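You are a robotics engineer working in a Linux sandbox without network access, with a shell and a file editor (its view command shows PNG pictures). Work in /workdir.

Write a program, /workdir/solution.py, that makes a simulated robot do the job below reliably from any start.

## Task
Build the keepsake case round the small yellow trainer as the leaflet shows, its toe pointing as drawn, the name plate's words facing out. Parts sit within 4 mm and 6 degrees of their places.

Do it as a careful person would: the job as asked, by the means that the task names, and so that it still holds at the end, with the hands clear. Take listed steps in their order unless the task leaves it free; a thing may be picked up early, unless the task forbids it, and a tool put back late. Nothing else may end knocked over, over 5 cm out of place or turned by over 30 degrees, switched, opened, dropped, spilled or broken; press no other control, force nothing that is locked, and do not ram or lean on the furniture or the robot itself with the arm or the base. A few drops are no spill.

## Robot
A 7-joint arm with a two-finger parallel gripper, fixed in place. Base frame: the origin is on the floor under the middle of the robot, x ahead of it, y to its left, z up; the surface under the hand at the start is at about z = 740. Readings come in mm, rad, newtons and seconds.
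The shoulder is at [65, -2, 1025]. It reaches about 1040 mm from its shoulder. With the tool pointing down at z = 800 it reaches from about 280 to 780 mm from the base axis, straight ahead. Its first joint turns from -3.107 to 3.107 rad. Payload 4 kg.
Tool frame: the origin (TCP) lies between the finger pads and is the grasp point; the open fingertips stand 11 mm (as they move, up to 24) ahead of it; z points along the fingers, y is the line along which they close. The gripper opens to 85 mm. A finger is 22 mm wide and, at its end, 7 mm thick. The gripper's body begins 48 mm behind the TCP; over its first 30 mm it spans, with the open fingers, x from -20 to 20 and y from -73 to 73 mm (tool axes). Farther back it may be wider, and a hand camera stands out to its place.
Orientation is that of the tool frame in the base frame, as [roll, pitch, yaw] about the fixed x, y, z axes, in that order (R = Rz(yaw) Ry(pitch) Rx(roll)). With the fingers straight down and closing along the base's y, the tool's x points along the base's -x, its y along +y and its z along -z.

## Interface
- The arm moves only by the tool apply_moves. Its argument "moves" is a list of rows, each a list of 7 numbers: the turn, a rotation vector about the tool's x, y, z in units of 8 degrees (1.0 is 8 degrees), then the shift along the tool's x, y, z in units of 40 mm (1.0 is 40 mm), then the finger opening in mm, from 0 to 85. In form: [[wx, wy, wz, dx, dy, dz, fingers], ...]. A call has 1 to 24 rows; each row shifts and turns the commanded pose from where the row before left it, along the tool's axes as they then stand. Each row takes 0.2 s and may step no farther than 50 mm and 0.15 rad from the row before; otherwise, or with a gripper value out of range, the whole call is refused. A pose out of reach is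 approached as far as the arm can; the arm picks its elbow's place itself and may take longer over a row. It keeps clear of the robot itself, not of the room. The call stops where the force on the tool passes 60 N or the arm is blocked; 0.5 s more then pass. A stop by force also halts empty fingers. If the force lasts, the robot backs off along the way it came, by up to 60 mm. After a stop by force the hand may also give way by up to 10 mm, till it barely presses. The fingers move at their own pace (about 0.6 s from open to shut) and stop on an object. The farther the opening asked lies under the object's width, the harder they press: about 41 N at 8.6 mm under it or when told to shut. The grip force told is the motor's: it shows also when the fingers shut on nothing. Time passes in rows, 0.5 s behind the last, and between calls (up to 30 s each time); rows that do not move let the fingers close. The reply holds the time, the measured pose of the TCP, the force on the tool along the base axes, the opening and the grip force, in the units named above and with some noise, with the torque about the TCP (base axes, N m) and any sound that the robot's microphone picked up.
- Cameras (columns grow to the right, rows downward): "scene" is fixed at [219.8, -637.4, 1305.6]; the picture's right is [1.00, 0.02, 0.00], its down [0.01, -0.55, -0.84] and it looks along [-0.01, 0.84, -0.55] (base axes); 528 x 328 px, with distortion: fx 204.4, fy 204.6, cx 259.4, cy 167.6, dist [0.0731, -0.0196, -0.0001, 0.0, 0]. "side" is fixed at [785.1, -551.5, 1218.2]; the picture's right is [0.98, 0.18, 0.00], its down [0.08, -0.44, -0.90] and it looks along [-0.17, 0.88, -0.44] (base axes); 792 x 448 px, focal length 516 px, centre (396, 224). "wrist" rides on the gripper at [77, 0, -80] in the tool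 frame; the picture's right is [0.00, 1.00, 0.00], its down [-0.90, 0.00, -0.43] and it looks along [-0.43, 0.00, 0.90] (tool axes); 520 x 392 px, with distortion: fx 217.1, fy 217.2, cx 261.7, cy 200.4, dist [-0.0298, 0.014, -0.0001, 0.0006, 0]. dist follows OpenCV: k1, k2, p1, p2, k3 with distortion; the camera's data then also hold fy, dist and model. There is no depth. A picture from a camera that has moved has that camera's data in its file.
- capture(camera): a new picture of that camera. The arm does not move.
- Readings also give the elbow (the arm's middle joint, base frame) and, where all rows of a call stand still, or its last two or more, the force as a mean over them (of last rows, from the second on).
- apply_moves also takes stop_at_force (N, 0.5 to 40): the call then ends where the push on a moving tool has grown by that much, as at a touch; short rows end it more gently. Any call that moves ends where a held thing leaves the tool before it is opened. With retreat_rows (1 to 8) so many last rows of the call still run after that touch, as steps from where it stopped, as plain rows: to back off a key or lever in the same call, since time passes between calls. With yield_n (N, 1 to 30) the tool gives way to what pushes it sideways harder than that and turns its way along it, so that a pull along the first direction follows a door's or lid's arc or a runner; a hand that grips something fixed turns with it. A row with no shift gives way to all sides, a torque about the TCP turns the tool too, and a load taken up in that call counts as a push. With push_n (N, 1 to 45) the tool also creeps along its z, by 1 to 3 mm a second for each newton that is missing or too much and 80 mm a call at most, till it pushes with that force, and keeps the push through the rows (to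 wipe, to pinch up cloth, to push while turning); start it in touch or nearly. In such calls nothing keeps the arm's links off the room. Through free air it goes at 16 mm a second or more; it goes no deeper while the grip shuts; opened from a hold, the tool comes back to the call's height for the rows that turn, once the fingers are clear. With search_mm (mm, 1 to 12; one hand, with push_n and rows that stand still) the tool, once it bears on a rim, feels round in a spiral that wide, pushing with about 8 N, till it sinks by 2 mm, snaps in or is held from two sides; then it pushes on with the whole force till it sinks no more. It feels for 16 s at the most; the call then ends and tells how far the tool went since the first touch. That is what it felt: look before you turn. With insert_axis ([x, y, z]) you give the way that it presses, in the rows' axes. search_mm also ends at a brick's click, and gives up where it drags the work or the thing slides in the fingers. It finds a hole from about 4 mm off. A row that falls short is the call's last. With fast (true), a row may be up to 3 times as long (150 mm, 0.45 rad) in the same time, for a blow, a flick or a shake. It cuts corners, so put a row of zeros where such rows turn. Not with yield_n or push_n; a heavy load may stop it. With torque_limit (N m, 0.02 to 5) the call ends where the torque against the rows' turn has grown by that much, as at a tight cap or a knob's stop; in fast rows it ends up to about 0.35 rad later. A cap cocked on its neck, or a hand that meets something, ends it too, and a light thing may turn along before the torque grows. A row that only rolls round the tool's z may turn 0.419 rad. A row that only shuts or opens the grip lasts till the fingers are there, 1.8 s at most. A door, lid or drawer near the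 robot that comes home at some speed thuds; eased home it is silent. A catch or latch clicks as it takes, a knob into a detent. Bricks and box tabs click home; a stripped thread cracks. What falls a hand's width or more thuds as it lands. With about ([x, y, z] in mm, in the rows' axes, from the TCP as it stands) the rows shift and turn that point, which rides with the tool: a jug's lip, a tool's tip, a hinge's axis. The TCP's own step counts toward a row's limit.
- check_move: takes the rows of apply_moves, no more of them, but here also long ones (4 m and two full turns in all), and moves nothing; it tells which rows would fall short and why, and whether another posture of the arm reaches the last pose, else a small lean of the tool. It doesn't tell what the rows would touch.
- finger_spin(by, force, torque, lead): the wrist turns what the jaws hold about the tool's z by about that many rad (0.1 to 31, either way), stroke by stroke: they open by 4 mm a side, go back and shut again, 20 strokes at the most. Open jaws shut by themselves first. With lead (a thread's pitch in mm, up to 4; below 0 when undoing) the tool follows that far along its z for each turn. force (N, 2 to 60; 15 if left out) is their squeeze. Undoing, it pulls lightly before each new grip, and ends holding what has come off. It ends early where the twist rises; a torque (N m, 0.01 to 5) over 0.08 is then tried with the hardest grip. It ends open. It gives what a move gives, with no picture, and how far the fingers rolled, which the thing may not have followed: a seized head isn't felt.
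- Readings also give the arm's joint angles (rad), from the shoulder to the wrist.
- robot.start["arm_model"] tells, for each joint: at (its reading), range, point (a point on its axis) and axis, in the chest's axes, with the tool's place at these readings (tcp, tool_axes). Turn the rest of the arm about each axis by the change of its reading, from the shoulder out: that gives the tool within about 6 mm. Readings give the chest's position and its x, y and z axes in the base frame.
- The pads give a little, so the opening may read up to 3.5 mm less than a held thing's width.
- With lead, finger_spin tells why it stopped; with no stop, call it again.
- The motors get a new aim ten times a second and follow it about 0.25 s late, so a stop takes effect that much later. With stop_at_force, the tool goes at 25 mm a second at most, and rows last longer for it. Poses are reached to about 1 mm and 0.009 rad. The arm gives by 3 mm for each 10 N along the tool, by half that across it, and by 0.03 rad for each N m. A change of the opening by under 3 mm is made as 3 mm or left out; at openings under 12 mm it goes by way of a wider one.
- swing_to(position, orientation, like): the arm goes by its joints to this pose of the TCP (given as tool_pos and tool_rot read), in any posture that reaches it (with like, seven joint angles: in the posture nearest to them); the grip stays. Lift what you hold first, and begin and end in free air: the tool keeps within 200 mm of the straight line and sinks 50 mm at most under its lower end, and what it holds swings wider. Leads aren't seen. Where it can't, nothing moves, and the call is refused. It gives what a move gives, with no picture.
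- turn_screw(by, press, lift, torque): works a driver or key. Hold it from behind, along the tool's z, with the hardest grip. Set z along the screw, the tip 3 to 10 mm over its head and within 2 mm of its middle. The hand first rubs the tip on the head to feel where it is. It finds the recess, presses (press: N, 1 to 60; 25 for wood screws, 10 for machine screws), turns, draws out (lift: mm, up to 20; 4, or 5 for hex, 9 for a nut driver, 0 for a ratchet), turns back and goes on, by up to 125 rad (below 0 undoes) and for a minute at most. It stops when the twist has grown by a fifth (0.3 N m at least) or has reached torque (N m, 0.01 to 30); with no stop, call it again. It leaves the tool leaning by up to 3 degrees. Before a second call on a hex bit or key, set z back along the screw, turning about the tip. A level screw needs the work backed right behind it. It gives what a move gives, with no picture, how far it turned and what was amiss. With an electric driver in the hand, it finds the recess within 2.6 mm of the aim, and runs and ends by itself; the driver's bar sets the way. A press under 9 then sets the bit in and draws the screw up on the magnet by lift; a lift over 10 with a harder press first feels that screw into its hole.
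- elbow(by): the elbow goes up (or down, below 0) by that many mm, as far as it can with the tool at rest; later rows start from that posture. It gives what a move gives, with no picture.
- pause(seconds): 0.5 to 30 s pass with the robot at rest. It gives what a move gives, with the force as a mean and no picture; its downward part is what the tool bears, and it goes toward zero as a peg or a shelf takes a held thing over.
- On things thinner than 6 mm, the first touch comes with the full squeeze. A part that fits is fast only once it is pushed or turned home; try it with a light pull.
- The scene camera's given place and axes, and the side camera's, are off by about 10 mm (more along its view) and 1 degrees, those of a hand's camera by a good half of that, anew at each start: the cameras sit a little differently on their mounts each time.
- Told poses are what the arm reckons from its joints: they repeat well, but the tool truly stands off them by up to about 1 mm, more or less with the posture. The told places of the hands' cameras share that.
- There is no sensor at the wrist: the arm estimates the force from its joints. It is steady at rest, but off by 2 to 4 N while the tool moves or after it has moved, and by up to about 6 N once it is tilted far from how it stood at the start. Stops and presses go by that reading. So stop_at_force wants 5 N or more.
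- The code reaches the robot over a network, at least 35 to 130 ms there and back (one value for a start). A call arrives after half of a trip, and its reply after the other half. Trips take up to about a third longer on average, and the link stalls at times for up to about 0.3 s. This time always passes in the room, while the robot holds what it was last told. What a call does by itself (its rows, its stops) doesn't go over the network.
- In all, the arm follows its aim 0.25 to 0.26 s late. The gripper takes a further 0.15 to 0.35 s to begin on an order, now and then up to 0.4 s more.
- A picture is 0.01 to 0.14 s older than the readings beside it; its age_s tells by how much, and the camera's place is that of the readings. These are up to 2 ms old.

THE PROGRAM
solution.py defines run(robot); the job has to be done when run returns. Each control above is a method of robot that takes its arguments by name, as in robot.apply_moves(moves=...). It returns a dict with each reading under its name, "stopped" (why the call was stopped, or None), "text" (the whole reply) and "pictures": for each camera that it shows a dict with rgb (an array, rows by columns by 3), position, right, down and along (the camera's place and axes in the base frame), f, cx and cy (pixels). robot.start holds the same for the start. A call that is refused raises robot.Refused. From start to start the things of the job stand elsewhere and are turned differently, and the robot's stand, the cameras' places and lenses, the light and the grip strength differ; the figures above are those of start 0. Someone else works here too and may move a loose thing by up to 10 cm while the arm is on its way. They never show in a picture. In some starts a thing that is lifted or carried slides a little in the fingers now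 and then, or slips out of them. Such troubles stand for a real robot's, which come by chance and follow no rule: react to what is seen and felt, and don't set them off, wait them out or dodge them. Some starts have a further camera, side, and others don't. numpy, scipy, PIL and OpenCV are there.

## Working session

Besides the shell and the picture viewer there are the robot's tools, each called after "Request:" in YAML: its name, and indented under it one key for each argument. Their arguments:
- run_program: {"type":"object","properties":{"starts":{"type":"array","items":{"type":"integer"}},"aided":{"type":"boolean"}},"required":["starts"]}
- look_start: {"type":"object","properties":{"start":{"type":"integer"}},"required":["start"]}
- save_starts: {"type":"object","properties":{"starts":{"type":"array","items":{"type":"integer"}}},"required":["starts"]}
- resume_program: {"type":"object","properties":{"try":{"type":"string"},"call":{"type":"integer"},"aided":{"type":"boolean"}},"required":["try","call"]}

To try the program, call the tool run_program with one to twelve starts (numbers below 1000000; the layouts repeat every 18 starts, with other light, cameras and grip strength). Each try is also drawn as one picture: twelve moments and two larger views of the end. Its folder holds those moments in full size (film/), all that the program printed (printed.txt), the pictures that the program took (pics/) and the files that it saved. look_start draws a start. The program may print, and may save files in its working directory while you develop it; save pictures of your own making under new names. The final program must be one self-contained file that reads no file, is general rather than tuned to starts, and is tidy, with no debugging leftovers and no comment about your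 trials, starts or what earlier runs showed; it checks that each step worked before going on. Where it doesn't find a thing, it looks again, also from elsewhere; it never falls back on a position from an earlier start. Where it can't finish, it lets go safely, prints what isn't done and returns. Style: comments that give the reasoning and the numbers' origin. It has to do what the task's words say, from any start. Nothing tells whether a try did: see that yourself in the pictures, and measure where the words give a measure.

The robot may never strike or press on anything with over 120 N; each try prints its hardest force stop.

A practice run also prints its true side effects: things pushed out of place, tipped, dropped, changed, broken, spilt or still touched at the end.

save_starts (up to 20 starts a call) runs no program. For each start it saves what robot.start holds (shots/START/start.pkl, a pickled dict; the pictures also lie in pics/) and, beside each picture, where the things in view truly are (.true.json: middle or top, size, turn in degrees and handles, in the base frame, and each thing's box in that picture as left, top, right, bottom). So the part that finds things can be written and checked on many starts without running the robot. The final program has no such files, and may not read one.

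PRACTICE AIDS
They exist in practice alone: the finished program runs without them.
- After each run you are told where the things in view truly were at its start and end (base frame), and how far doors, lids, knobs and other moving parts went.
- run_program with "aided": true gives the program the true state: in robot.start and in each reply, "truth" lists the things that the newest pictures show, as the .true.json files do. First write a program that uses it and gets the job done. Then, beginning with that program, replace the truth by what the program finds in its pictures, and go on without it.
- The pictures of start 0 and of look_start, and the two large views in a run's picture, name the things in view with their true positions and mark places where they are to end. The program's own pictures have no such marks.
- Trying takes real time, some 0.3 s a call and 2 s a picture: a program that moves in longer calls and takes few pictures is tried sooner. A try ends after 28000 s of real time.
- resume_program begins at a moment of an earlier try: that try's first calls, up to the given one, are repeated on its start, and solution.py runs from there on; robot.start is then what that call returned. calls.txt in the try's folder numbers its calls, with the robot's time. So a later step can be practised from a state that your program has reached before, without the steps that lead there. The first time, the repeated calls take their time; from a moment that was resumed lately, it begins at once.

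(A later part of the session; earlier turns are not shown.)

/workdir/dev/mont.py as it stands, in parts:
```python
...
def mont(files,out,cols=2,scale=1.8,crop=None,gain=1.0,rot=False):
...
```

```bash
cd /workdir && cat summary.txt && cat dev/cal1.py && cat dev/mont.py && cat solution.py
```

```text
== 0 [203.5, 412.7, 1044.8] [3.14, 0.0, -3.141] [-0.0, -0.0, 1024.7] [1.248, 0.314, 0.021, 1.482, -0.007, 1.344, 1.915] [65.1, -1.7, 0.0]
    scene [ 219.8 -637.4 1305.6] [-0.0132  0.8381 -0.5454] 204.4 (328, 528, 3)
    wrist [ 125.6  411.3 1124.6] [ 0.4305  0.0021 -0.9025] 217.1 (392, 520, 3)
    side [ 785.1 -551.5 1218.2] [-0.1651  0.8808 -0.4438] 515.7 (448, 792, 3)
     case back wall [300.0, 584.0, 809.0] [244.0, 18.0, 115.0] 48.0 0 [752.0, 867.0]
     grooved post [664.0, 127.0, 809.0] [18.0, 18.0, 115.0] -46.0 0 [752.0, 867.0]
     grooved post [706.0, 84.0, 809.0] [18.0, 18.0, 115.0] -46.0 0 [752.0, 867.0]
     long pane [350.0, 539.0, 799.0] [216.0, 3.0, 100.0] 48.0 2 [749.0, 849.0]
     name plate [647.0, 69.0, 764.0] [60.0, 3.0, 30.0] -46.0 0 [749.0, 779.0]
     oak case base [534.0, 333.0, 750.0] [260.0, 155.0, 21.0] -147.0 0 [740.0, 761.0]
     oak case lid [804.0, 0.0, 766.0] [256.0, 130.0, 36.0] -135.0 4 [740.0, 792.0]
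     pane rack [352.0, 538.0, 753.0] [200.0, 290.0, 27.0] -42.0 0 [740.0, 767.0]
     short pane [356.0, 440.0, 799.0] [90.0, 3.0, 100.0] 48.0 2 [749.0, 849.0]
     short pane [449.0, 544.0, 799.0] [90.0, 3.0, 100.0] 48.0 2 [749.0, 849.0]
     small yellow trainer [780.0, 195.0, 785.0] [168.0, 63.0, 73.0] 44.0 0 [749.0, 822.0]
== 1 [400.2, 172.4, 987.1] [3.141, 0.0, -3.141] [0.1, 0.0, 1024.9] [-0.072, 0.311, -0.696, 1.768, 0.216, 1.14, 2.449] [59.6, -5.4, 0.0]
    scene [ 222.5 -488.3 1304.7] [ 0.1605  0.7786 -0.6066] 260.8 (328, 528, 3)
    wrist [ 324.2  171.2 1067. ] [ 4.289e-01 -2.000e-04 -9.033e-01] 217.1 (392, 520, 3)
    side [ 727.3 -840.6 1134.1] [-0.1011  0.961  -0.2574] 615.4 (448, 792, 3)
     case back wall [228.0, 447.0, 809.0] [244.0, 18.0, 115.0] 49.0 0 [752.0, 867.0]
     case lid board [672.0, -8.0, 752.0] [270.0, 300.0, 25.0] -37.0 0 [740.0, 765.0]
     grooved post [543.0, -5.0, 809.0] [18.0, 18.0, 115.0] -37.0 0 [752.0, 867.0]
     grooved post [591.0, -41.0, 809.0] [18.0, 18.0, 115.0] -37.0 0 [752.0, 867.0]
     leaflet [665.0, 410.0, 873.0] [420.0, 193.0, 265.0] -47.0 0 [740.0, 1005.0]
     long pane [279.0, 402.0, 799.0] [216.0, 3.0, 100.0] 49.0 2 [749.0, 849.0]
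     name plate [535.0, -65.0, 764.0] [60.0, 3.0, 30.0] -37.0 0 [749.0, 779.0]
     oak case base [448.0, 219.0, 750.0] [260.0, 155.0, 21.0] 22.0 0 [740.0, 761.0]
     oak case lid [805.0, -52.0, 767.0] [256.0, 130.0, 36.0] 11.0 0 [749.0, 785.0]
     pane rack [281.0, 400.0, 753.0] [200.0, 290.0, 27.0] -41.0 0 [740.0, 767.0]
     short pane [286.0, 303.0, 799.0] [90.0, 3.0, 100.0] 49.0 2 [749.0, 849.0]
     short pane [378.0, 408.0, 799.0] [90.0, 3.0, 100.0] 49.0 2 [749.0, 849.0]
     small yellow trainer [646.0, 81.0, 785.0] [168.0, 63.0, 73.0] 53.0 0 [749.0, 822.0]
== 2 [305.7, 344.3, 994.7] [3.138, 0.0, 3.14] [0.1, -0.1, 1024.8] [0.948, 0.318, 0.0, 1.646, -0.002, 1.175, 2.196] [64.4, -3.1, 0.0]
    scene [ 227.8 -637.7 1469.8] [ 0.5149  0.8136 -0.27  ] 251.8 (328, 528, 3)
    wrist [ 229.2  345.3 1074.3] [ 4.303e-01  6.000e-04 -9.028e-01] 217.1 (392, 520, 3)
    side [ 725.5 -758.8 1129.5] [ 0.0277  0.9671 -0.253 ] 615.4 (448, 792, 3)
     case back wall [369.0, 552.0, 809.0] [244.0, 18.0, 115.0] 41.0 0 [752.0, 867.0]
     grooved post [669.0, 122.0, 809.0] [18.0, 18.0, 115.0] -46.0 0 [752.0, 867.0]
     grooved post [710.0, 78.0, 809.0] [18.0, 18.0, 115.0] -46.0 0 [752.0, 867.0]
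     long pane [413.0, 501.0, 799.0] [216.0, 3.0, 100.0] 41.0 2 [749.0, 849.0]
     name plate [651.0, 64.0, 764.0] [60.0, 3.0, 30.0] -46.0 0 [749.0, 779.0]
     oak case base [589.0, 336.0, 750.0] [260.0, 155.0, 21.0] 56.0 0 [740.0, 761.0]
     oak case lid [915.0, 26.0, 767.0] [256.0, 130.0, 36.0] 82.0 0 [749.0, 785.0]
     pane rack [414.0, 499.0, 753.0] [200.0, 290.0, 27.0] -49.0 0 [740.0, 767.0]
     short pane [405.0, 402.0, 799.0] [90.0, 3.0, 100.0] 41.0 2 [749.0, 849.0]
     short pane [512.0, 493.0, 799.0] [90.0, 3.0, 100.0] 41.0 2 [749.0, 849.0]
     small yellow trainer [784.0, 189.0, 785.0] [168.0, 63.0, 73.0] 44.0 0 [749.0, 822.0]
== 3 [428.8, 297.8, 1025.7] [-3.142, -0.002, 3.14] [-0.2, -0.1, 1024.8] [0.586, 0.421, -0.14, 1.393, 0.058, 1.333, 2.412] [63.0, -4.5, 0.0]
    scene [  63.5 -643.3 1314.6] [0.8959 0.4409 0.0538] 174.6 (328, 528, 3)
    wrist [ 353.   297.5 1105.3] [ 4.298e-01 -7.000e-04 -9.029e-01] 217.1 (392, 520, 3)
    side [ 980.  -640.5 1235.2] [-0.2807  0.8753 -0.3938] 615.4 (448, 792, 3)
     case back wall [354.0, 511.0, 809.0] [244.0, 18.0, 115.0] 58.0 0 [752.0, 867.0]
     grooved post [687.0, 67.0, 809.0] [18.0, 18.0, 115.0] -36.0 0 [752.0, 867.0]
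     grooved post [736.0, 32.0, 809.0] [18.0, 18.0, 115.0] -36.0 0 [752.0, 867.0]
     long pane [412.0, 475.0, 799.0] [216.0, 3.0, 100.0] 58.0 2 [749.0, 849.0]
     name plate [680.0, 7.0, 764.0] [60.0, 3.0, 30.0] -36.0 0 [749.0, 779.0]
     oak case base [609.0, 335.0, 750.0] [260.0, 155.0, 21.0] -133.0 0 [740.0, 761.0]
     oak case lid [915.0, 2.0, 767.0] [256.0, 130.0, 36.0] -156.0 0 [749.0, 785.0]
     pane rack [414.0, 474.0, 753.0] [200.0, 290.0, 27.0] -32.0 0 [740.0, 767.0]
     short pane [435.0, 379.0, 799.0] [90.0, 3.0, 100.0] 58.0 2 [749.0, 849.0]
     short pane [509.0, 498.0, 799.0] [90.0, 3.0, 100.0] 58.0 2 [749.0, 849.0]
     small yellow trainer [789.0, 154.0, 785.0] [168.0, 63.0, 73.0] 54.0 0 [749.0, 822.0]
== 4 [454.4, 70.7, 1067.1] [-3.142, 0.0, -3.14] [-0.1, -0.1, 1024.9] [-0.59, 0.417, -1.133, 1.513, 0.379, 1.45, 2.587] [57.0, -4.5, 0.0]
    scene [ 224.4  494.2 1300.6] [ 0.29   -0.3872 -0.8752] 174.6 (328, 528, 3)
    wrist [ 377.2   71.9 1147.1] [ 4.299e-01 -8.000e-04 -9.029e-01] 217.1 (392, 520, 3)
    side [ 770.8 -551.2 1095.9] [-0.1138  0.955  -0.274 ] 615.4 (448, 792, 3)
     case back wall [358.0, 606.0, 809.0] [244.0, 18.0, 115.0] 42.0 0 [752.0, 867.0]
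     grooved post [643.0, 194.0, 809.0] [18.0, 18.0, 115.0] -38.0 0 [752.0, 867.0]
     grooved post [690.0, 158.0, 809.0] [18.0, 18.0, 115.0] -38.0 0 [752.0, 867.0]
     long pane [404.0, 556.0, 799.0] [216.0, 3.0, 100.0] 42.0 2 [749.0, 849.0]
     name plate [634.0, 134.0, 764.0] [60.0, 3.0, 30.0] -38.0 0 [749.0, 779.0]
     oak case base [568.0, 385.0, 750.0] [260.0, 155.0, 21.0] 44.0 0 [740.0, 761.0]
     oak case lid [822.0, 73.0, 765.0] [256.0, 130.0, 36.0] -138.0 4 [740.0, 789.0]
     short pane [399.0, 457.0, 799.0] [90.0, 3.0, 100.0] 42.0 2 [749.0, 849.0]
     short pane [503.0, 551.0, 799.0] [90.0, 3.0, 100.0] 42.0 2 [749.0, 849.0]
     small yellow trainer [747.0, 278.0, 785.0] [168.0, 63.0, 73.0] 52.0 0 [749.0, 822.0]
== 5 [444.8, 116.4, 1035.6] [-3.142, 0.0, 3.142] [-0.1, 0.1, 1024.6] [-0.454, 0.435, -1.096, 1.59, 0.394, 1.36, 2.454] [57.6, -4.8, 0.0]
    scene [  56.3  495.4 1460.9] [ 0.4191 -0.3021 -0.8562] 268.8 (328, 528, 3)
    wrist [ 368.   117.8 1115.1] [ 4.315e-01  2.000e-04 -9.021e-01] 217.1 (392, 520, 3)
    side [ 756.7 -629.9 1137.4] [-0.1075  0.9469 -0.3031] 615.4 (448, 792, 3)
     case back wall [258.0, 625.0, 809.0] [244.0, 18.0, 115.0] 50.0 0 [752.0, 867.0]
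     case lid board [736.0, 173.0, 752.0] [270.0, 300.0, 25.0] -42.0 0 [740.0, 765.0]
     grooved post [608.0, 188.0, 809.0] [18.0, 18.0, 115.0] -42.0 0 [752.0, 867.0]
     grooved post [652.0, 148.0, 809.0] [18.0, 18.0, 115.0] -42.0 0 [752.0, 867.0]
     long pane [310.0, 581.0, 799.0] [216.0, 3.0, 100.0] 50.0 2 [749.0, 849.0]
     name plate [594.0, 129.0, 764.0] [60.0, 3.0, 30.0] -42.0 0 [749.0, 779.0]
     oak case base [474.0, 343.0, 750.0] [260.0, 155.0, 21.0] 147.0 0 [740.0, 761.0]
     oak case lid [806.0, 49.0, 767.0] [256.0, 130.0, 36.0] -100.0 4 [740.0, 793.0]
     short pane [318.0, 482.0, 799.0] [90.0, 3.0, 100.0] 50.0 2 [749.0, 849.0]
     short pane [408.0, 589.0, 799.0] [90.0, 3.0, 100.0] 50.0 2 [749.0, 849.0]
     small yellow trainer [718.0, 263.0, 785.0] [168.0, 63.0, 73.0] 48.0 0 [749.0, 822.0]
== 6 [416.8, 39.1, 1085.1] [3.141, 0.002, 3.142] [0.1, 0.0, 1024.8] [2.149, -0.564, 1.419, 1.639, 0.557, 1.593, 2.398] [64.5, 2.9, 0.0]
    scene [ 225.3 -639.7 1304.2] [ 0.3517  0.688  -0.6348] 221.2 (328, 528, 3)
    wrist [ 339.8   37.7 1164.7] [ 4.307e-01  7.000e-04 -9.025e-01] 217.1 (392, 520, 3)
    side [ 658.4 -754.3 1141.6] [ 0.0443  0.9532 -0.299 ] 615.4 (448, 792, 3)
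     case back wall [317.0, 520.0, 809.0] [244.0, 18.0, 115.0] 45.0 0 [752.0, 867.0]
     grooved post [632.0, 79.0, 809.0] [18.0, 18.0, 115.0] -45.0 0 [752.0, 867.0]
     grooved post [674.0, 37.0, 809.0] [18.0, 18.0, 115.0] -45.0 0 [752.0, 867.0]
     long pane [366.0, 472.0, 799.0] [216.0, 3.0, 100.0] 45.0 2 [749.0, 849.0]
     name plate [615.0, 20.0, 764.0] [60.0, 3.0, 30.0] -45.0 0 [749.0, 779.0]
     oak case base [563.0, 262.0, 750.0] [260.0, 155.0, 21.0] 55.0 0 [740.0, 761.0]
     oak case lid [837.0, -66.0, 765.0] [256.0, 130.0, 36.0] 18.0 4 [740.0, 790.0]
     short pane [367.0, 373.0, 799.0] [90.0, 3.0, 100.0] 45.0 2 [749.0, 849.0]
     short pane [465.0, 473.0, 799.0] [90.0, 3.0, 100.0] 45.0 2 [749.0, 849.0]
     small yellow trainer [745.0, 149.0, 785.0] [168.0, 63.0, 73.0] 45.0 0 [749.0, 822.0]
== 7 [437.8, 142.1, 1063.7] [-3.142, 0.0, -3.142] [-0.0, -0.1, 1024.6] [-0.384, 0.412, -1.094, 1.515, 0.367, 1.438, 2.417] [58.0, -5.0, 0.0]
    scene [ 219.  -491.7 1461.3] [-0.0684  0.5527 -0.8306] 198.7 (328, 528, 3)
    wrist [ 361.8  142.8 1143.3] [ 4.299e-01 -3.000e-04 -9.029e-01] 217.1 (392, 520, 3)
    side [ 991.  -484.8 1205.3] [-0.4432  0.7995 -0.4055] 578.3 (448, 792, 3)
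     case back wall [353.0, 561.0, 809.0] [244.0, 18.0, 115.0] 44.0 0 [752.0, 867.0]
     grooved post [650.0, 114.0, 809.0] [18.0, 18.0, 115.0] -49.0 0 [752.0, 867.0]
     grooved post [690.0, 69.0, 809.0] [18.0, 18.0, 115.0] -49.0 0 [752.0, 867.0]
     long pane [400.0, 512.0, 799.0] [216.0, 3.0, 100.0] 44.0 2 [749.0, 849.0]
     name plate [630.0, 57.0, 764.0] [60.0, 3.0, 30.0] -49.0 0 [749.0, 779.0]
     oak case base [597.0, 330.0, 750.0] [260.0, 155.0, 21.0] -135.0 0 [740.0, 761.0]
     oak case lid [817.0, 36.0, 767.0] [256.0, 130.0, 36.0] 41.0 0 [749.0, 785.0]
     short pane [398.0, 413.0, 799.0] [90.0, 3.0, 100.0] 44.0 2 [749.0, 849.0]
     short pane [499.0, 510.0, 799.0] [90.0, 3.0, 100.0] 44.0 2 [749.0, 849.0]
     small yellow trainer [769.0, 176.0, 785.0] [168.0, 63.0, 73.0] 41.0 0 [749.0, 822.0]
== 8 [408.4, -214.6, 983.4] [3.141, 0.0, -3.141] [-0.2, -0.2, 1024.9] [-0.187, 0.314, 0.489, 1.723, -0.161, 1.143, -2.419] [59.0, -5.3, 0.0]
    scene [ 230.3  497.8 1303. ] [ 0.6811 -0.1428 -0.7182] 174.6 (328, 528, 3)
    wrist [ 331.2 -213.8 1063. ] [ 4.300e-01  6.000e-04 -9.028e-01] 217.1 (392, 520, 3)
    side [1127.1 -649.  1286.9] [-0.4769  0.7551 -0.4498] 569.9 (448, 792, 3)
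     case back wall [360.0, 518.0, 809.0] [244.0, 18.0, 115.0] 56.0 0 [752.0, 867.0]
     grooved post [705.0, 70.0, 809.0] [18.0, 18.0, 115.0] -46.0 0 [752.0, 867.0]
     grooved post [747.0, 27.0, 809.0] [18.0, 18.0, 115.0] -46.0 0 [752.0, 867.0]
     long pane [416.0, 480.0, 799.0] [216.0, 3.0, 100.0] 56.0 2 [749.0, 849.0]
     name plate [688.0, 12.0, 764.0] [60.0, 3.0, 30.0] -46.0 0 [749.0, 779.0]
     oak case base [607.0, 282.0, 750.0] [260.0, 155.0, 21.0] 70.0 0 [740.0, 761.0]
     oak case lid [952.0, -16.0, 767.0] [256.0, 130.0, 36.0] -62.0 0 [749.0, 785.0]
     short pane [434.0, 383.0, 799.0] [90.0, 3.0, 100.0] 56.0 2 [749.0, 849.0]
     short pane [513.0, 498.0, 799.0] [90.0, 3.0, 100.0] 56.0 2 [749.0, 849.0]
     small yellow trainer [820.0, 138.0, 785.0] [168.0, 63.0, 73.0] 44.0 0 [749.0, 822.0]
== 9 [437.0, 153.7, 1069.3] [3.14, 0.0, 3.141] [-0.0, 0.3, 1024.7] [-0.251, 0.353, -0.902, 1.492, 0.278, 1.428, 2.482] [58.7, -5.2, 0.0]
    scene [ 402.7  496.7 1459.4] [ 0.1797 -0.2181 -0.9593] 232.4 (328, 528, 3)
    wrist [ 359.6  154.5 1149. ] [ 0.4314  0.0013 -0.9022] 217.1 (392, 520, 3)
    side [ 956.1 -712.5 1076.4] [-0.4186  0.8804 -0.2231] 615.4 (448, 792, 3)
     case back wall [231.0, 480.0, 809.0] [244.0, 18.0, 115.0] 42.0 0 [752.0, 867.0]
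     case lid board [668.0, 10.0, 752.0] [270.0, 300.0, 25.0] -38.0 0 [740.0, 765.0]
     grooved post [539.0, 14.0, 809.0] [18.0, 18.0, 115.0] -38.0 0 [752.0, 867.0]
     grooved post [586.0, -22.0, 809.0] [18.0, 18.0, 115.0] -38.0 0 [752.0, 867.0]
     leaflet [701.0, 394.0, 873.0] [420.0, 193.0, 265.0] -44.0 0 [740.0, 1005.0]
     long pane [276.0, 430.0, 799.0] [216.0, 3.0, 100.0] 42.0 2 [749.0, 849.0]
     name plate [530.0, -46.0, 764.0] [60.0, 3.0, 30.0] -38.0 0 [749.0, 779.0]
     oak case base [434.0, 272.0, 750.0] [260.0, 155.0, 21.0] -132.0 0 [740.0, 761.0]
     oak case lid [777.0, -58.0, 767.0] [256.0, 130.0, 36.0] -33.0 0 [749.0, 785.0]
     short pane [271.0, 331.0, 799.0] [90.0, 3.0, 100.0] 42.0 2 [749.0, 849.0]
     short pane [375.0, 424.0, 799.0] [90.0, 3.0, 100.0] 42.0 2 [749.0, 849.0]
     small yellow trainer [643.0, 98.0, 785.0] [168.0, 63.0, 73.0] 52.0 0 [749.0, 822.0]
== 10 [160.8, 430.7, 1043.9] [-3.141, 0.0, -3.142] [-0.1, -0.2, 1024.9] [1.272, 0.332, -0.094, 1.463, 0.031, 1.349, 1.773] [65.1, -1.6, 0.0]
    scene [ 409.1 -638.  1312.2] [ 0.5994  0.7932 -0.1076] 196.8 (328, 528, 3)
    wrist [  85.1  430.9 1123.9] [ 0.4291 -0.0012 -0.9033] 217.1 (392, 520, 3)
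    side [1024.3 -976.2 1329.8] [-0.2692  0.9052 -0.3289] 615.4 (448, 792, 3)
     case back wall [267.0, 556.0, 809.0] [244.0, 18.0, 115.0] 46.0 0 [752.0, 867.0]
     grooved post [592.0, 132.0, 809.0] [18.0, 18.0, 115.0] -42.0 0 [752.0, 867.0]
     grooved post [636.0, 92.0, 809.0] [18.0, 18.0, 115.0] -42.0 0 [752.0, 867.0]
     long pane [317.0, 509.0, 799.0] [216.0, 3.0, 100.0] 46.0 2 [749.0, 849.0]
     name plate [578.0, 73.0, 764.0] [60.0, 3.0, 30.0] -42.0 0 [749.0, 779.0]
     oak case base [515.0, 301.0, 750.0] [260.0, 155.0, 21.0] -152.0 0 [740.0, 761.0]
     oak case lid [865.0, 72.0, 767.0] [256.0, 130.0, 36.0] -14.0 4 [740.0, 794.0]
     pane rack [318.0, 508.0, 753.0] [200.0, 290.0, 27.0] -44.0 0 [740.0, 767.0]
     short pane [319.0, 410.0, 799.0] [90.0, 3.0, 100.0] 46.0 2 [749.0, 849.0]
     short pane [416.0, 511.0, 799.0] [90.0, 3.0, 100.0] 46.0 2 [749.0, 849.0]
     small yellow trainer [702.0, 208.0, 785.0] [168.0, 63.0, 73.0] 48.0 0 [749.0, 822.0]
== 11 [166.1, 428.7, 1016.0] [-3.141, 0.0, 3.14] [0.2, 0.2, 1024.7] [1.316, 0.346, -0.014, 1.534, 0.005, 1.262, 1.812] [65.2, -1.4, 0.0]
    scene [ 405.2 -484.3 1305.8] [ 0.2871  0.8552 -0.4315] 243.3 (328, 528, 3)
    wrist [  90.2  430.1 1095.6] [ 4.307e-01 -5.000e-04 -9.025e-01] 217.1 (392, 520, 3)
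    side [ 586.6 -786.8 1062.9] [-0.0385  0.9827 -0.1809] 615.4 (448, 792, 3)
     case back wall [162.0, 521.0, 809.0] [244.0, 18.0, 115.0] 43.0 0 [752.0, 867.0]
     grooved post [485.0, 66.0, 809.0] [18.0, 18.0, 115.0] -43.0 0 [752.0, 867.0]
     grooved post [529.0, 25.0, 809.0] [18.0, 18.0, 115.0] -43.0 0 [752.0, 867.0]
     long pane [209.0, 472.0, 799.0] [216.0, 3.0, 100.0] 43.0 2 [749.0, 849.0]
     name plate [471.0, 7.0, 764.0] [60.0, 3.0, 30.0] -43.0 0 [749.0, 779.0]
     oak case base [336.0, 259.0, 750.0] [260.0, 155.0, 21.0] 46.0 0 [740.0, 761.0]
     oak case lid [740.0, -17.0, 767.0] [256.0, 130.0, 36.0] 147.0 4 [740.0, 794.0]
< truncated lines 176-187 >
...0, 849.0]
     name plate [573.0, 71.0, 764.0] [60.0, 3.0, 30.0] -50.0 0 [749.0, 779.0]
     oak case base [500.0, 302.0, 750.0] [260.0, 155.0, 21.0] 48.0 0 [740.0, 761.0]
     oak case lid [795.0, -21.0, 767.0] [256.0, 130.0, 36.0] -46.0 4 [740.0, 794.0]
     pane rack [295.0, 518.0, 753.0] [200.0, 290.0, 27.0] -45.0 0 [740.0, 767.0]
     short pane [294.0, 420.0, 799.0] [90.0, 3.0, 100.0] 45.0 2 [749.0, 849.0]
     short pane [393.0, 519.0, 799.0] [90.0, 3.0, 100.0] 45.0 2 [749.0, 849.0]
     small yellow trainer [714.0, 187.0, 785.0] [168.0, 63.0, 73.0] 40.0 0 [749.0, 822.0]
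== 13 [402.1, 285.4, 985.8] [3.14, 0.002, -3.141] [0.1, -0.0, 1024.6] [0.545, 0.389, -0.209, 1.581, 0.086, 1.178, 2.368] [62.8, -4.6, 0.0]
    scene [ 398.9  645.9 1464. ] [-0.0732 -0.2708 -0.9599] 254.8 (328, 528, 3)
    wrist [ 326.3  285.4 1065.4] [ 0.4313  0.0025 -0.9022] 217.1 (392, 520, 3)
    side [ 588.4 -611.5 1255.8] [ 0.0395  0.9222 -0.3847] 615.4 (448, 792, 3)
     case back wall [231.0, 684.0, 809.0] [244.0, 18.0, 115.0] 36.0 0 [752.0, 867.0]
     case lid board [676.0, 201.0, 752.0] [270.0, 300.0, 25.0] -43.0 0 [740.0, 765.0]
     grooved post [548.0, 217.0, 809.0] [18.0, 18.0, 115.0] -43.0 0 [752.0, 867.0]
     grooved post [592.0, 176.0, 809.0] [18.0, 18.0, 115.0] -43.0 0 [752.0, 867.0]
     long pane [271.0, 629.0, 799.0] [216.0, 3.0, 100.0] 36.0 2 [749.0, 849.0]
     name plate [534.0, 158.0, 764.0] [60.0, 3.0, 30.0] -43.0 0 [749.0, 779.0]
     oak case base [461.0, 404.0, 750.0] [260.0, 155.0, 21.0] -51.0 0 [740.0, 761.0]
     oak case lid [819.0, 144.0, 764.0] [256.0, 130.0, 36.0] -94.0 4 [740.0, 789.0]
     pane rack [272.0, 627.0, 753.0] [200.0, 290.0, 27.0] -54.0 0 [740.0, 767.0]
     short pane [255.0, 531.0, 799.0] [90.0, 3.0, 100.0] 36.0 2 [749.0, 849.0]
     short pane [368.0, 613.0, 799.0] [90.0, 3.0, 100.0] 36.0 2 [749.0, 849.0]
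     small yellow trainer [659.0, 291.0, 785.0] [168.0, 63.0, 73.0] 47.0 0 [749.0, 822.0]
== 14 [536.9, 85.2, 1004.1] [-3.141, 0.0, 3.141] [-0.0, -0.1, 1024.8] [-0.365, 0.63, -0.963, 1.388, 0.515, 1.386, 2.541] [58.1, -5.0, 0.0]
    scene [ 229.3 -643.5 1463.8] [ 0.6145  0.4308 -0.6609] 224.0 (328, 528, 3)
    wrist [ 460.5   84.5 1083.6] [ 0.431  -0.0011 -0.9023] 217.1 (392, 520, 3)
    side [ 630.6 -812.7 1134.7] [-0.0076  0.9609 -0.2769] 615.4 (448, 792, 3)
     case back wall [250.0, 453.0, 809.0] [244.0, 18.0, 115.0] 42.0 0 [752.0, 867.0]
     case lid board [691.0, -21.0, 752.0] [270.0, 300.0, 25.0] -49.0 0 [740.0, 765.0]
     grooved post [565.0, 8.0, 809.0] [18.0, 18.0, 115.0] -49.0 0 [752.0, 867.0]
     grooved post [605.0, -37.0, 809.0] [18.0, 18.0, 115.0] -49.0 0 [752.0, 867.0]
     leaflet [725.0, 351.0, 873.0] [420.0, 193.0, 265.0] -45.0 0 [740.0, 1005.0]
     long pane [295.0, 402.0, 799.0] [216.0, 3.0, 100.0] 42.0 2 [749.0, 849.0]
     name plate [546.0, -50.0, 764.0] [60.0, 3.0, 30.0] -49.0 0 [749.0, 779.0]
     oak case base [487.0, 189.0, 750.0] [260.0, 155.0, 21.0] 40.0 0 [740.0, 761.0]
     oak case lid [783.0, -80.0, 767.0] [256.0, 130.0, 36.0] -149.0 3 [744.0, 790.0]
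     short pane [290.0, 303.0, 799.0] [90.0, 3.0, 100.0] 42.0 2 [749.0, 849.0]
     short pane [394.0, 397.0, 799.0] [90.0, 3.0, 100.0] 42.0 2 [749.0, 849.0]
     small yellow trainer [684.0, 71.0, 785.0] [168.0, 63.0, 73.0] 41.0 0 [749.0, 822.0]
== 15 [486.7, 241.3, 1056.6] [3.142, -0.002, -3.142] [-0.1, -0.0, 1024.8] [0.267, 0.473, -0.415, 1.248, 0.187, 1.459, 2.48] [61.4, -5.2, 0.0]
    scene [ 225.9  648.5 1300. ] [ 0.3898 -0.1034 -0.9151] 174.6 (328, 528, 3)
    wrist [ 410.   240.6 1136.5] [ 0.4288  0.0017 -0.9034] 217.1 (392, 520, 3)
    side [ 557.5 -609.4 1217. ] [-0.0262  0.9183 -0.395 ] 613.7 (448, 792, 3)
     case back wall [165.0, 571.0, 809.0] [244.0, 18.0, 115.0] 51.0 0 [752.0, 867.0]
     case lid board [609.0, 134.0, 752.0] [270.0, 300.0, 25.0] -45.0 0 [740.0, 765.0]
     grooved post [481.0, 155.0, 809.0] [18.0, 18.0, 115.0] -45.0 0 [752.0, 867.0]
     grooved post [524.0, 113.0, 809.0] [18.0, 18.0, 115.0] -45.0 0 [752.0, 867.0]
     leaflet [639.0, 537.0, 873.0] [420.0, 193.0, 265.0] -37.0 0 [740.0, 1005.0]
     long pane [218.0, 528.0, 799.0] [216.0, 3.0, 100.0] 51.0 2 [749.0, 849.0]
     name plate [465.0, 97.0, 764.0] [60.0, 3.0, 30.0] -45.0 0 [749.0, 779.0]
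     oak case base [413.0, 326.0, 750.0] [260.0, 155.0, 21.0] -114.0 0 [740.0, 761.0]
     oak case lid [690.0, 57.0, 767.0] [256.0, 130.0, 36.0] -120.0 0 [749.0, 785.0]
     short pane [229.0, 430.0, 799.0] [90.0, 3.0, 100.0] 51.0 2 [749.0, 849.0]
     short pane [317.0, 539.0, 799.0] [90.0, 3.0, 100.0] 51.0 2 [749.0, 849.0]
     small yellow trainer [595.0, 225.0, 785.0] [168.0, 63.0, 73.0] 45.0 0 [749.0, 822.0]
== 16 [262.6, 378.0, 1077.2] [3.14, 0.0, 3.14] [0.1, 0.2, 1024.6] [1.037, 0.283, -0.054, 1.422, 0.016, 1.435, 2.051] [64.6, -2.7, 0.0]
    scene [ 405.2 -490.2 1463.5] [ 0.3426  0.6485 -0.6798] 259.3 (328, 528, 3)
    wrist [ 186.   376.8 1156.9] [ 0.4313  0.001  -0.9022] 217.1 (392, 520, 3)
    side [ 1006.7 -1010.7  1382.3] [-0.2424  0.8956 -0.3729] 615.4 (448, 792, 3)
     case back wall [306.0, 513.0, 809.0] [244.0, 18.0, 115.0] 54.0 0 [752.0, 867.0]
     grooved post [634.0, 83.0, 809.0] [18.0, 18.0, 115.0] -45.0 0 [752.0, 867.0]
     grooved post [677.0, 40.0, 809.0] [18.0, 18.0, 115.0] -45.0 0 [752.0, 867.0]
     long pane [361.0, 474.0, 799.0] [216.0, 3.0, 100.0] 54.0 2 [749.0, 849.0]
     name plate [618.0, 24.0, 764.0] [60.0, 3.0, 30.0] -45.0 0 [749.0, 779.0]
     oak case base [526.0, 241.0, 750.0] [260.0, 155.0, 21.0] -101.0 0 [740.0, 761.0]
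     oak case lid [890.0, -6.0, 767.0] [256.0, 130.0, 36.0] 151.0 4 [740.0, 794.0]
     pane rack [362.0, 473.0, 753.0] [200.0, 290.0, 27.0] -36.0 0 [740.0, 767.0]
     short pane [377.0, 376.0, 799.0] [90.0, 3.0, 100.0] 54.0 2 [749.0, 849.0]
     short pane [459.0, 490.0, 799.0] [90.0, 3.0, 100.0] 54.0 2 [749.0, 849.0]
     small yellow trainer [748.0, 153.0, 785.0] [168.0, 63.0, 73.0] 45.0 0 [749.0, 822.0]
== 17 [438.5, 304.1, 1016.9] [-3.139, 0.0, 3.141] [0.1, 0.1, 1024.9] [0.576, 0.454, -0.157, 1.372, 0.072, 1.323, 2.407] [62.9, -4.5, 0.0]
    scene [  55.3 -636.5 1309.7] [ 0.3497  0.8957 -0.2748] 228.8 (328, 528, 3)
    wrist [ 359.9  304.  1096.5] [ 0.4306 -0.0021 -0.9025] 217.1 (392, 520, 3)
    side [ 584.2 -734.1 1230.9] [-0.0087  0.9083 -0.4183] 587.0 (448, 792, 3)
     case back wall [226.0, 471.0, 809.0] [244.0, 18.0, 115.0] 39.0 0 [752.0, 867.0]
     grooved post [566.0, 23.0, 809.0] [18.0, 18.0, 115.0] -50.0 0 [752.0, 867.0]
     grooved post [605.0, -23.0, 809.0] [18.0, 18.0, 115.0] -50.0 0 [752.0, 867.0]
     leaflet [686.0, 423.0, 873.0] [420.0, 193.0, 265.0] -42.0 0 [740.0, 1005.0]
     long pane [269.0, 418.0, 799.0] [216.0, 3.0, 100.0] 39.0 2 [749.0, 849.0]
     name plate [545.0, -34.0, 764.0] [60.0, 3.0, 30.0] -50.0 0 [749.0, 779.0]
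     oak case base [425.0, 230.0, 750.0] [260.0, 155.0, 21.0] -138.0 0 [740.0, 761.0]
     oak case lid [758.0, -118.0, 767.0] [256.0, 130.0, 36.0] 46.0 0 [749.0, 785.0]
     pane rack [270.0, 417.0, 753.0] [200.0, 290.0, 27.0] -51.0 0 [740.0, 767.0]
     short pane [259.0, 320.0, 799.0] [90.0, 3.0, 100.0] 39.0 2 [749.0, 849.0]
     short pane [367.0, 408.0, 799.0] [90.0, 3.0, 100.0] 39.0 2 [749.0, 849.0]
     small yellow trainer [685.0, 83.0, 785.0] [168.0, 63.0, 73.0] 40.0 0 [749.0, 822.0]
import sys; sys.path.append('dev')
from vis0 import *
from mont import mont
np.set_printoptions(precision=2,suppress=True,linewidth=150)
log=pickle.load(open('runs/004_start1/log.pkl','rb'))
vs=[V(r['pictures']['wrist']) for r in log.values()]
l3=pickle.load(open('runs/003_start1/log.pkl','rb'))
vs+=[V(l3[k]['pictures']['wrist']) for k in 'base_top base_r base_l base_slot'.split()]
names='bx by bz yaw fx fy fz hx hy hw sy sx sw ox oy0 oy1 fcy'.split()
P0=np.array([444.3,228.3,760,np.radians(21.7),99,40,0.5,113,50,5,-76,30.5,2,129.5,-87,67,0])
def rect(x0,x1,y0,y1,z): 
    c=[(x0,y0,z),(x1,y0,z),(x1,y1,z),(x0,y1,z)]; return [(c[i],c[(i+1)%4]) for i in range(4)]
def segs(P):
    d=dict(zip(names,P)); S=rect(-d['fx'],d['fx'],d['fcy']-d['fy'],d['fcy']+d['fy'],d['fz'])
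    for a in(-1,1):
        for b in(-1,1): S+=rect(a*113-d['hw'],a*113+d['hw'],b*d['hy']-d['hw'],b*d['hy']+d['hw'],0)
    S+=rect(-d['sx'],d['sx'],d['sy']-d['sw'],d['sy']+d['sw'],0)
    S+=rect(-d['ox'],d['ox'],d['oy0'],d['oy1'],0)
    return np.array(S)@Rz(d['yaw']).T+P[:3]
S=segs(P0); L=np.linalg.norm(S[:,1]-S[:,0],axis=1)
idx=np.concatenate([[i]*max(1,int(l/3)) for i,l in enumerate(L)]); fr=np.concatenate([np.linspace(2,l-2,max(1,int(l/3)))/l if l>6 else [0.5] for l in L])
def pts(P):
    S=segs(P); return S[idx,0]+fr[:,None]*(S[idx,1]-S[idx,0]),(S[idx,1]-S[idx,0])/L[idx,None]
def unpack(x): return x[:6],x[6:9],x[9:9+len(P0)],x[9+len(P0):].reshape(-1,6)
x=np.r_[np.zeros(9),P0,np.zeros(6*len(vs))]
import itertools
for it,w in enumerate((14,8,4,2,1.5,1.5)):
    m,dk,P,E=unpack(x); X,T=pts(P); obs=[]
    for v,e in zip(vs,E):
        uv=v.proj(X,m,e,dk); t=v.proj(X+T,m,e,dk)-uv; t/=np.linalg.norm(t,axis=1)[:,None]; n=np.stack([t[:,1],-t[:,0]],1)
        off,ok,g=edge_find(v,uv,n,w)
        ok&=(uv[:,0]>5)&(uv[:,0]<515)&(uv[:,1]>5)&(uv[:,1]<360)&~((uv[:,1]>230)&((uv[:,0]<200)|(uv[:,0]>350)))
        if it<2: ok&=idx<4
        if it==2: ok&=(idx<4)|(idx>=24)
        obs.append((ok,(uv+off[:,None]*n)[ok],n[ok]))
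    def res(x,split=False):
        m,dk,P,E=unpack(x); X,_=pts(P); r=[]
        for v,e,(ok,uv,n) in zip(vs,E,obs): r.append(((v.proj(X[ok],m,e,dk)-uv)*n).sum(1))
        if split: return r
        sg=np.r_[[5,5,5,.05],[3 if it>2 else .05]*13]; sg[6]=0.3; sg[2]=0.05
        return np.r_[np.concatenate(r)/0.4,(P-P0)/sg,(E/[.5,.5,.5,.001,.001,.001]).ravel(),dk/(1e-5 if len(sys.argv)<2 else 0.1)]
    x,sd=gn(res,x,len(x)-6,scale=w)
m,dk,P,E=unpack(x); print('mount',m[:3],np.degrees(m[3:]),'dk',dk*100); print({n:round(float(p),2) for n,p in zip(names,P)},np.degrees(P[3]))
for r,e,o in zip(res(x,True),E,obs): print(len(r),'mad %.2f'%np.median(abs(r)),e[:3],np.degrees(e[3:]))
R=np.concatenate(res(x,True)); I=np.concatenate([idx[o[0]] for o in obs]); print(np.array([np.median(R[I==i]) for i in range(len(L))]))
pickle.dump(m,open('dev/m1.pkl','wb')) if len(sys.argv)<2 else 0
import cv2,numpy as np,sys
def mont(files,out,cols=2,scale=1.8,crop=None,gain=1.0,rot=False):
    ims=[]
    for f in files:
        im=cv2.imread(f) if isinstance(f,str) else f
        if crop: im=im[crop[1]:crop[3],crop[0]:crop[2]]
        if rot: im=im[::-1,::-1]
        im=cv2.convertScaleAbs(cv2.resize(im,None,fx=scale,fy=scale,interpolation=cv2.INTER_CUBIC),alpha=gain)
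        if isinstance(f,str): cv2.putText(im,f.split('/')[-1],(5,15),0,0.5,(0,255,255),1)
        ims.append(im)
    H=max(i.shape[0] for i in ims);W=max(i.shape[1] for i in ims)
    ims=[cv2.copyMakeBorder(i,0,H-i.shape[0],0,W-i.shape[1],0) for i in ims]
    while len(ims)%cols: ims.append(ims[0]*0)
    cv2.imwrite(out,np.vstack([np.hstack(ims[i:i+cols]) for i in range(0,len(ims),cols)]))
import numpy as np, cv2, pickle
from scipy.spatial.transform import Rotation as Rot

def rot_of(r): return Rot.from_euler('xyz', r['tool_rot']).as_matrix()
def rv(w): return Rot.from_rotvec(w).as_matrix()
def down(yaw, lean=0.0):
    a=np.radians(yaw)
    x=np.array([np.cos(a),np.sin(a),0]); z=np.array([0,0,-1.]); y=np.cross(z,x)
    return np.column_stack([x,y,z])@rv([0,-np.radians(lean),0])
class Kin:
    def __init__(s,start):
        m=start['arm_model']; C=np.array(start['chest axes']).T; o=np.array(start['chest position'])
        s.q0=np.array(m['at']); s.lim=np.array(m['range'])
        s.pt=np.array(m['point'])@C.T+o; s.ax=np.array(m['axis'])@C.T; s.ax/=np.linalg.norm(s.ax,axis=1)[:,None]
        s.tcp=C@np.array(m['tcp'])+o; s.R0=rot_of(start)
    def fk(s,q):
        R=np.eye(3); t=np.zeros(3); P=[];A=[]
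        for i in range(7):
            p=R@s.pt[i]+t; a=R@s.ax[i]; P.append(p);A.append(a)
            Q=cv2.Rodrigues(a*(q[i]-s.q0[i]))[0]; R=Q@R; t=Q@(t-p)+p
        p=R@s.tcp+t; A=np.array(A);P=np.array(P)
        return p,R@s.R0,np.vstack([np.cross(A,p-P).T/300,A.T])
    def ik(s,p,R,q3=0.0):
        az=np.arctan2(p[1],p[0]-60); h=np.arctan2(R[0,1],-R[1,1])
        q=np.array([az,0.7,q3,1.3,0,1.15,(h-az+np.pi)%(2*np.pi)-np.pi])
        free=[0,1,3,4,5,6]
        for _ in range(60):
            pp,RR,J=s.fk(q); e=np.r_[(p-pp)/300,cv2.Rodrigues(R@RR.T)[0].ravel()]
            J=J[:,free]; d=J.T@np.linalg.solve(J@J.T+1e-3*np.eye(6),e)
            q[free]+=d*min(1,0.4/max(abs(d).max(),1e-9))
            if abs(e).max()<1e-4: break
        q[6]=(q[6]+np.pi)%(2*np.pi)-np.pi
        return q,abs(e).max()
class Arm:
    def __init__(s,robot):
        s.r=robot; s.last=robot.start; s.grip=85; s.kin=Kin(robot.start) if 'arm_model' in robot.start else None
    @property
    def p(s): return np.array(s.last['tool_pos'],float)
    @property
    def R(s): return rot_of(s.last)
    def rows(s,p,R,p0=None,R0=None,step=40,turn=0.14):
        p0=s.p if p0 is None else p0; R0=s.R if R0 is None else R0
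        w=Rot.from_matrix(R0.T@R).as_rotvec(); d=np.array(p)-p0
        n=int(max(1,np.ceil(np.linalg.norm(d)/step),np.ceil(np.linalg.norm(w)/turn)))
        out=[]
        for i in range(n):
            Ri=R0@Rot.from_rotvec(w*i/n).as_matrix()
            out.append([*(np.degrees(w/n)/8),*(Ri.T@d/n/40),s.grip])
        return [[float(v) for v in r] for r in out]
    def rep(s,tag,p,R):
        print(tag,'t=%.1f'%s.last['clock'],'err',np.round(s.p-p,1),np.degrees(Rot.from_matrix(s.R@R.T).as_rotvec()).round(2),s.last['stopped'],np.round(s.last['joint angles'],2),s.last['wrist_force'])
    def go(s,p,R,step=40,**k):
        rows=s.rows(p,R,step=step)
        for i in range(0,len(rows),24):
            s.last=s.r.apply_moves(moves=rows[i:i+24],**k)
        s.rep('go',p,R)
        return s.last
    def swing(s,p,R):
        p=np.array(p,float)
        for q3 in (0,0.3,-0.3,0.6,-0.6):
            q,e=s.kin.ik(p,R,q3)
            if e<1e-3 and abs(q[6])<2.95: break
        s.last=s.r.swing_to(position=[float(v) for v in p],orientation=[float(v) for v in Rot.from_matrix(R).as_euler('xyz')],like=[float(v) for v in q])
        s.rep('swing %s'%np.round(q,2),p,R)
def run(robot):
    a=Arm(robot); a.rep=lambda *k:None; log={}
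    for n,h,g in (('x85',0,85),('y85',90,85),('y20',90,20),('y0',90,0)):
        a.swing([620,-330,960],down(h+10)); a.last=robot.apply_moves(moves=[[0,0,0,0,0,0,g]]); a.last=robot.pause(seconds=0.5)
        r=robot.capture(camera='side'); r['last']=a.last; log[n]=r
        r=robot.capture(camera='wrist'); r['last']=a.last; log[n+'w']=r
    pickle.dump(log,open('log.pkl','wb'))
    a.swing([650,0,960],down(0))
    for x in (720,735,745,750,755,760):
        print(x,robot.check_move(moves=[[0,0,0,(x-650)/40,0,0,85]])['text'][:200])
    for x in (720,730,740,745,750,755,760):
        a.go([x,0,960],down(0),step=10); print(x,a.last['tool_pos'],a.last['tool_rot'],a.last['joint angles'],a.last['stopped'],a.last['wrist_force'])
```

View /workdir/start0/pics/000_side.png

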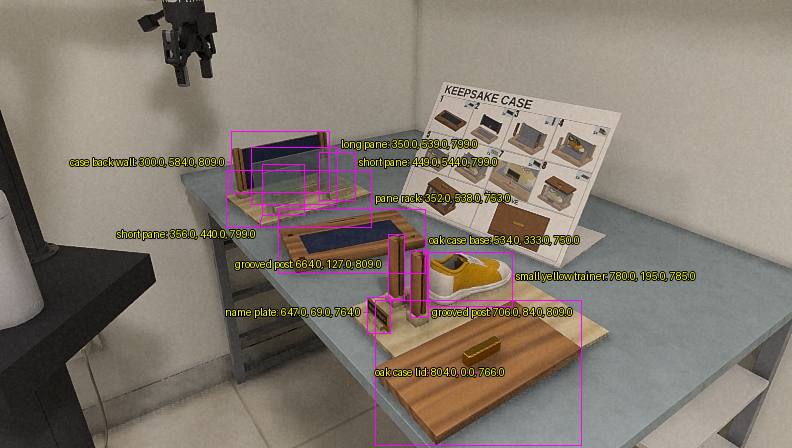

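```bash
cd /workdir && python dev/cal1.py | head -3; ls runs/005_start1/pics | head -40; python - <<'E'
import sys; sys.path.append('dev')
from mont import mont
import glob
f=sorted(glob.glob('runs/005_start1/pics/*wrist.png'))
mont([f[1],f[4],f[7],f[10]],'/tmp/a.png',cols=2,scale=1.6,gain=1.2)
import pickle
s=pickle.load(open('shots/1/start.pkl','rb'))
print(s['arm_model']['range'])
E
```

```text
mount [-7.2   5.02  2.95] [-0.53  0.   -0.4 ] dk [0. 0. 0.]
{'bx': 444.55, 'by': 227.61, 'bz': 760.0, 'yaw': 0.38, 'fx': 98.08, 'fy': 40.01, 'fz': 1.62, 'hx': 113.0, 'hy': 50.14, 'hw': 4.8, 'sy': -76.25, 'sx': 30.5, 'sw': 1.83, 'ox': 129.7, 'oy0': -87.79, 'oy1': 66.46, 'fcy': -0.07} 21.876942112931452
532 mad 0.16 [ 0.33 -0.18 -0.13] [ 0.05 -0.02 -0.03]
000_scene.json
000_scene.png
000_side.json
000_side.png
000_wrist.json
000_wrist.png
005_wrist.json
005_wrist.png
010_wrist.json
010_wrist.png
015_wrist.json
015_wrist.png
021_wrist.json
021_wrist.png
027_wrist.json
027_wrist.png
033_wrist.json
033_wrist.png
039_wrist.json
039_wrist.png
045_wrist.json
045_wrist.png
051_wrist.json
051_wrist.png
057_wrist.json
057_wrist.png
063_wrist.json
063_wrist.png
068_wrist.json
068_wrist.png
072_wrist.json
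072_wrist.png
077_wrist.json
077_wrist.png
083_wrist.json
083_wrist.png
089_wrist.json
089_wrist.png
095_wrist.json
095_wrist.png
[[-3.05433, 3.05433], [-2.19911, 2.19911], [-3.05433, 3.05433], [0.03491, 2.53073], [-3.05433, 3.05433], [-2.04204, 2.04204], [-3.05433, 3.05433]]
```

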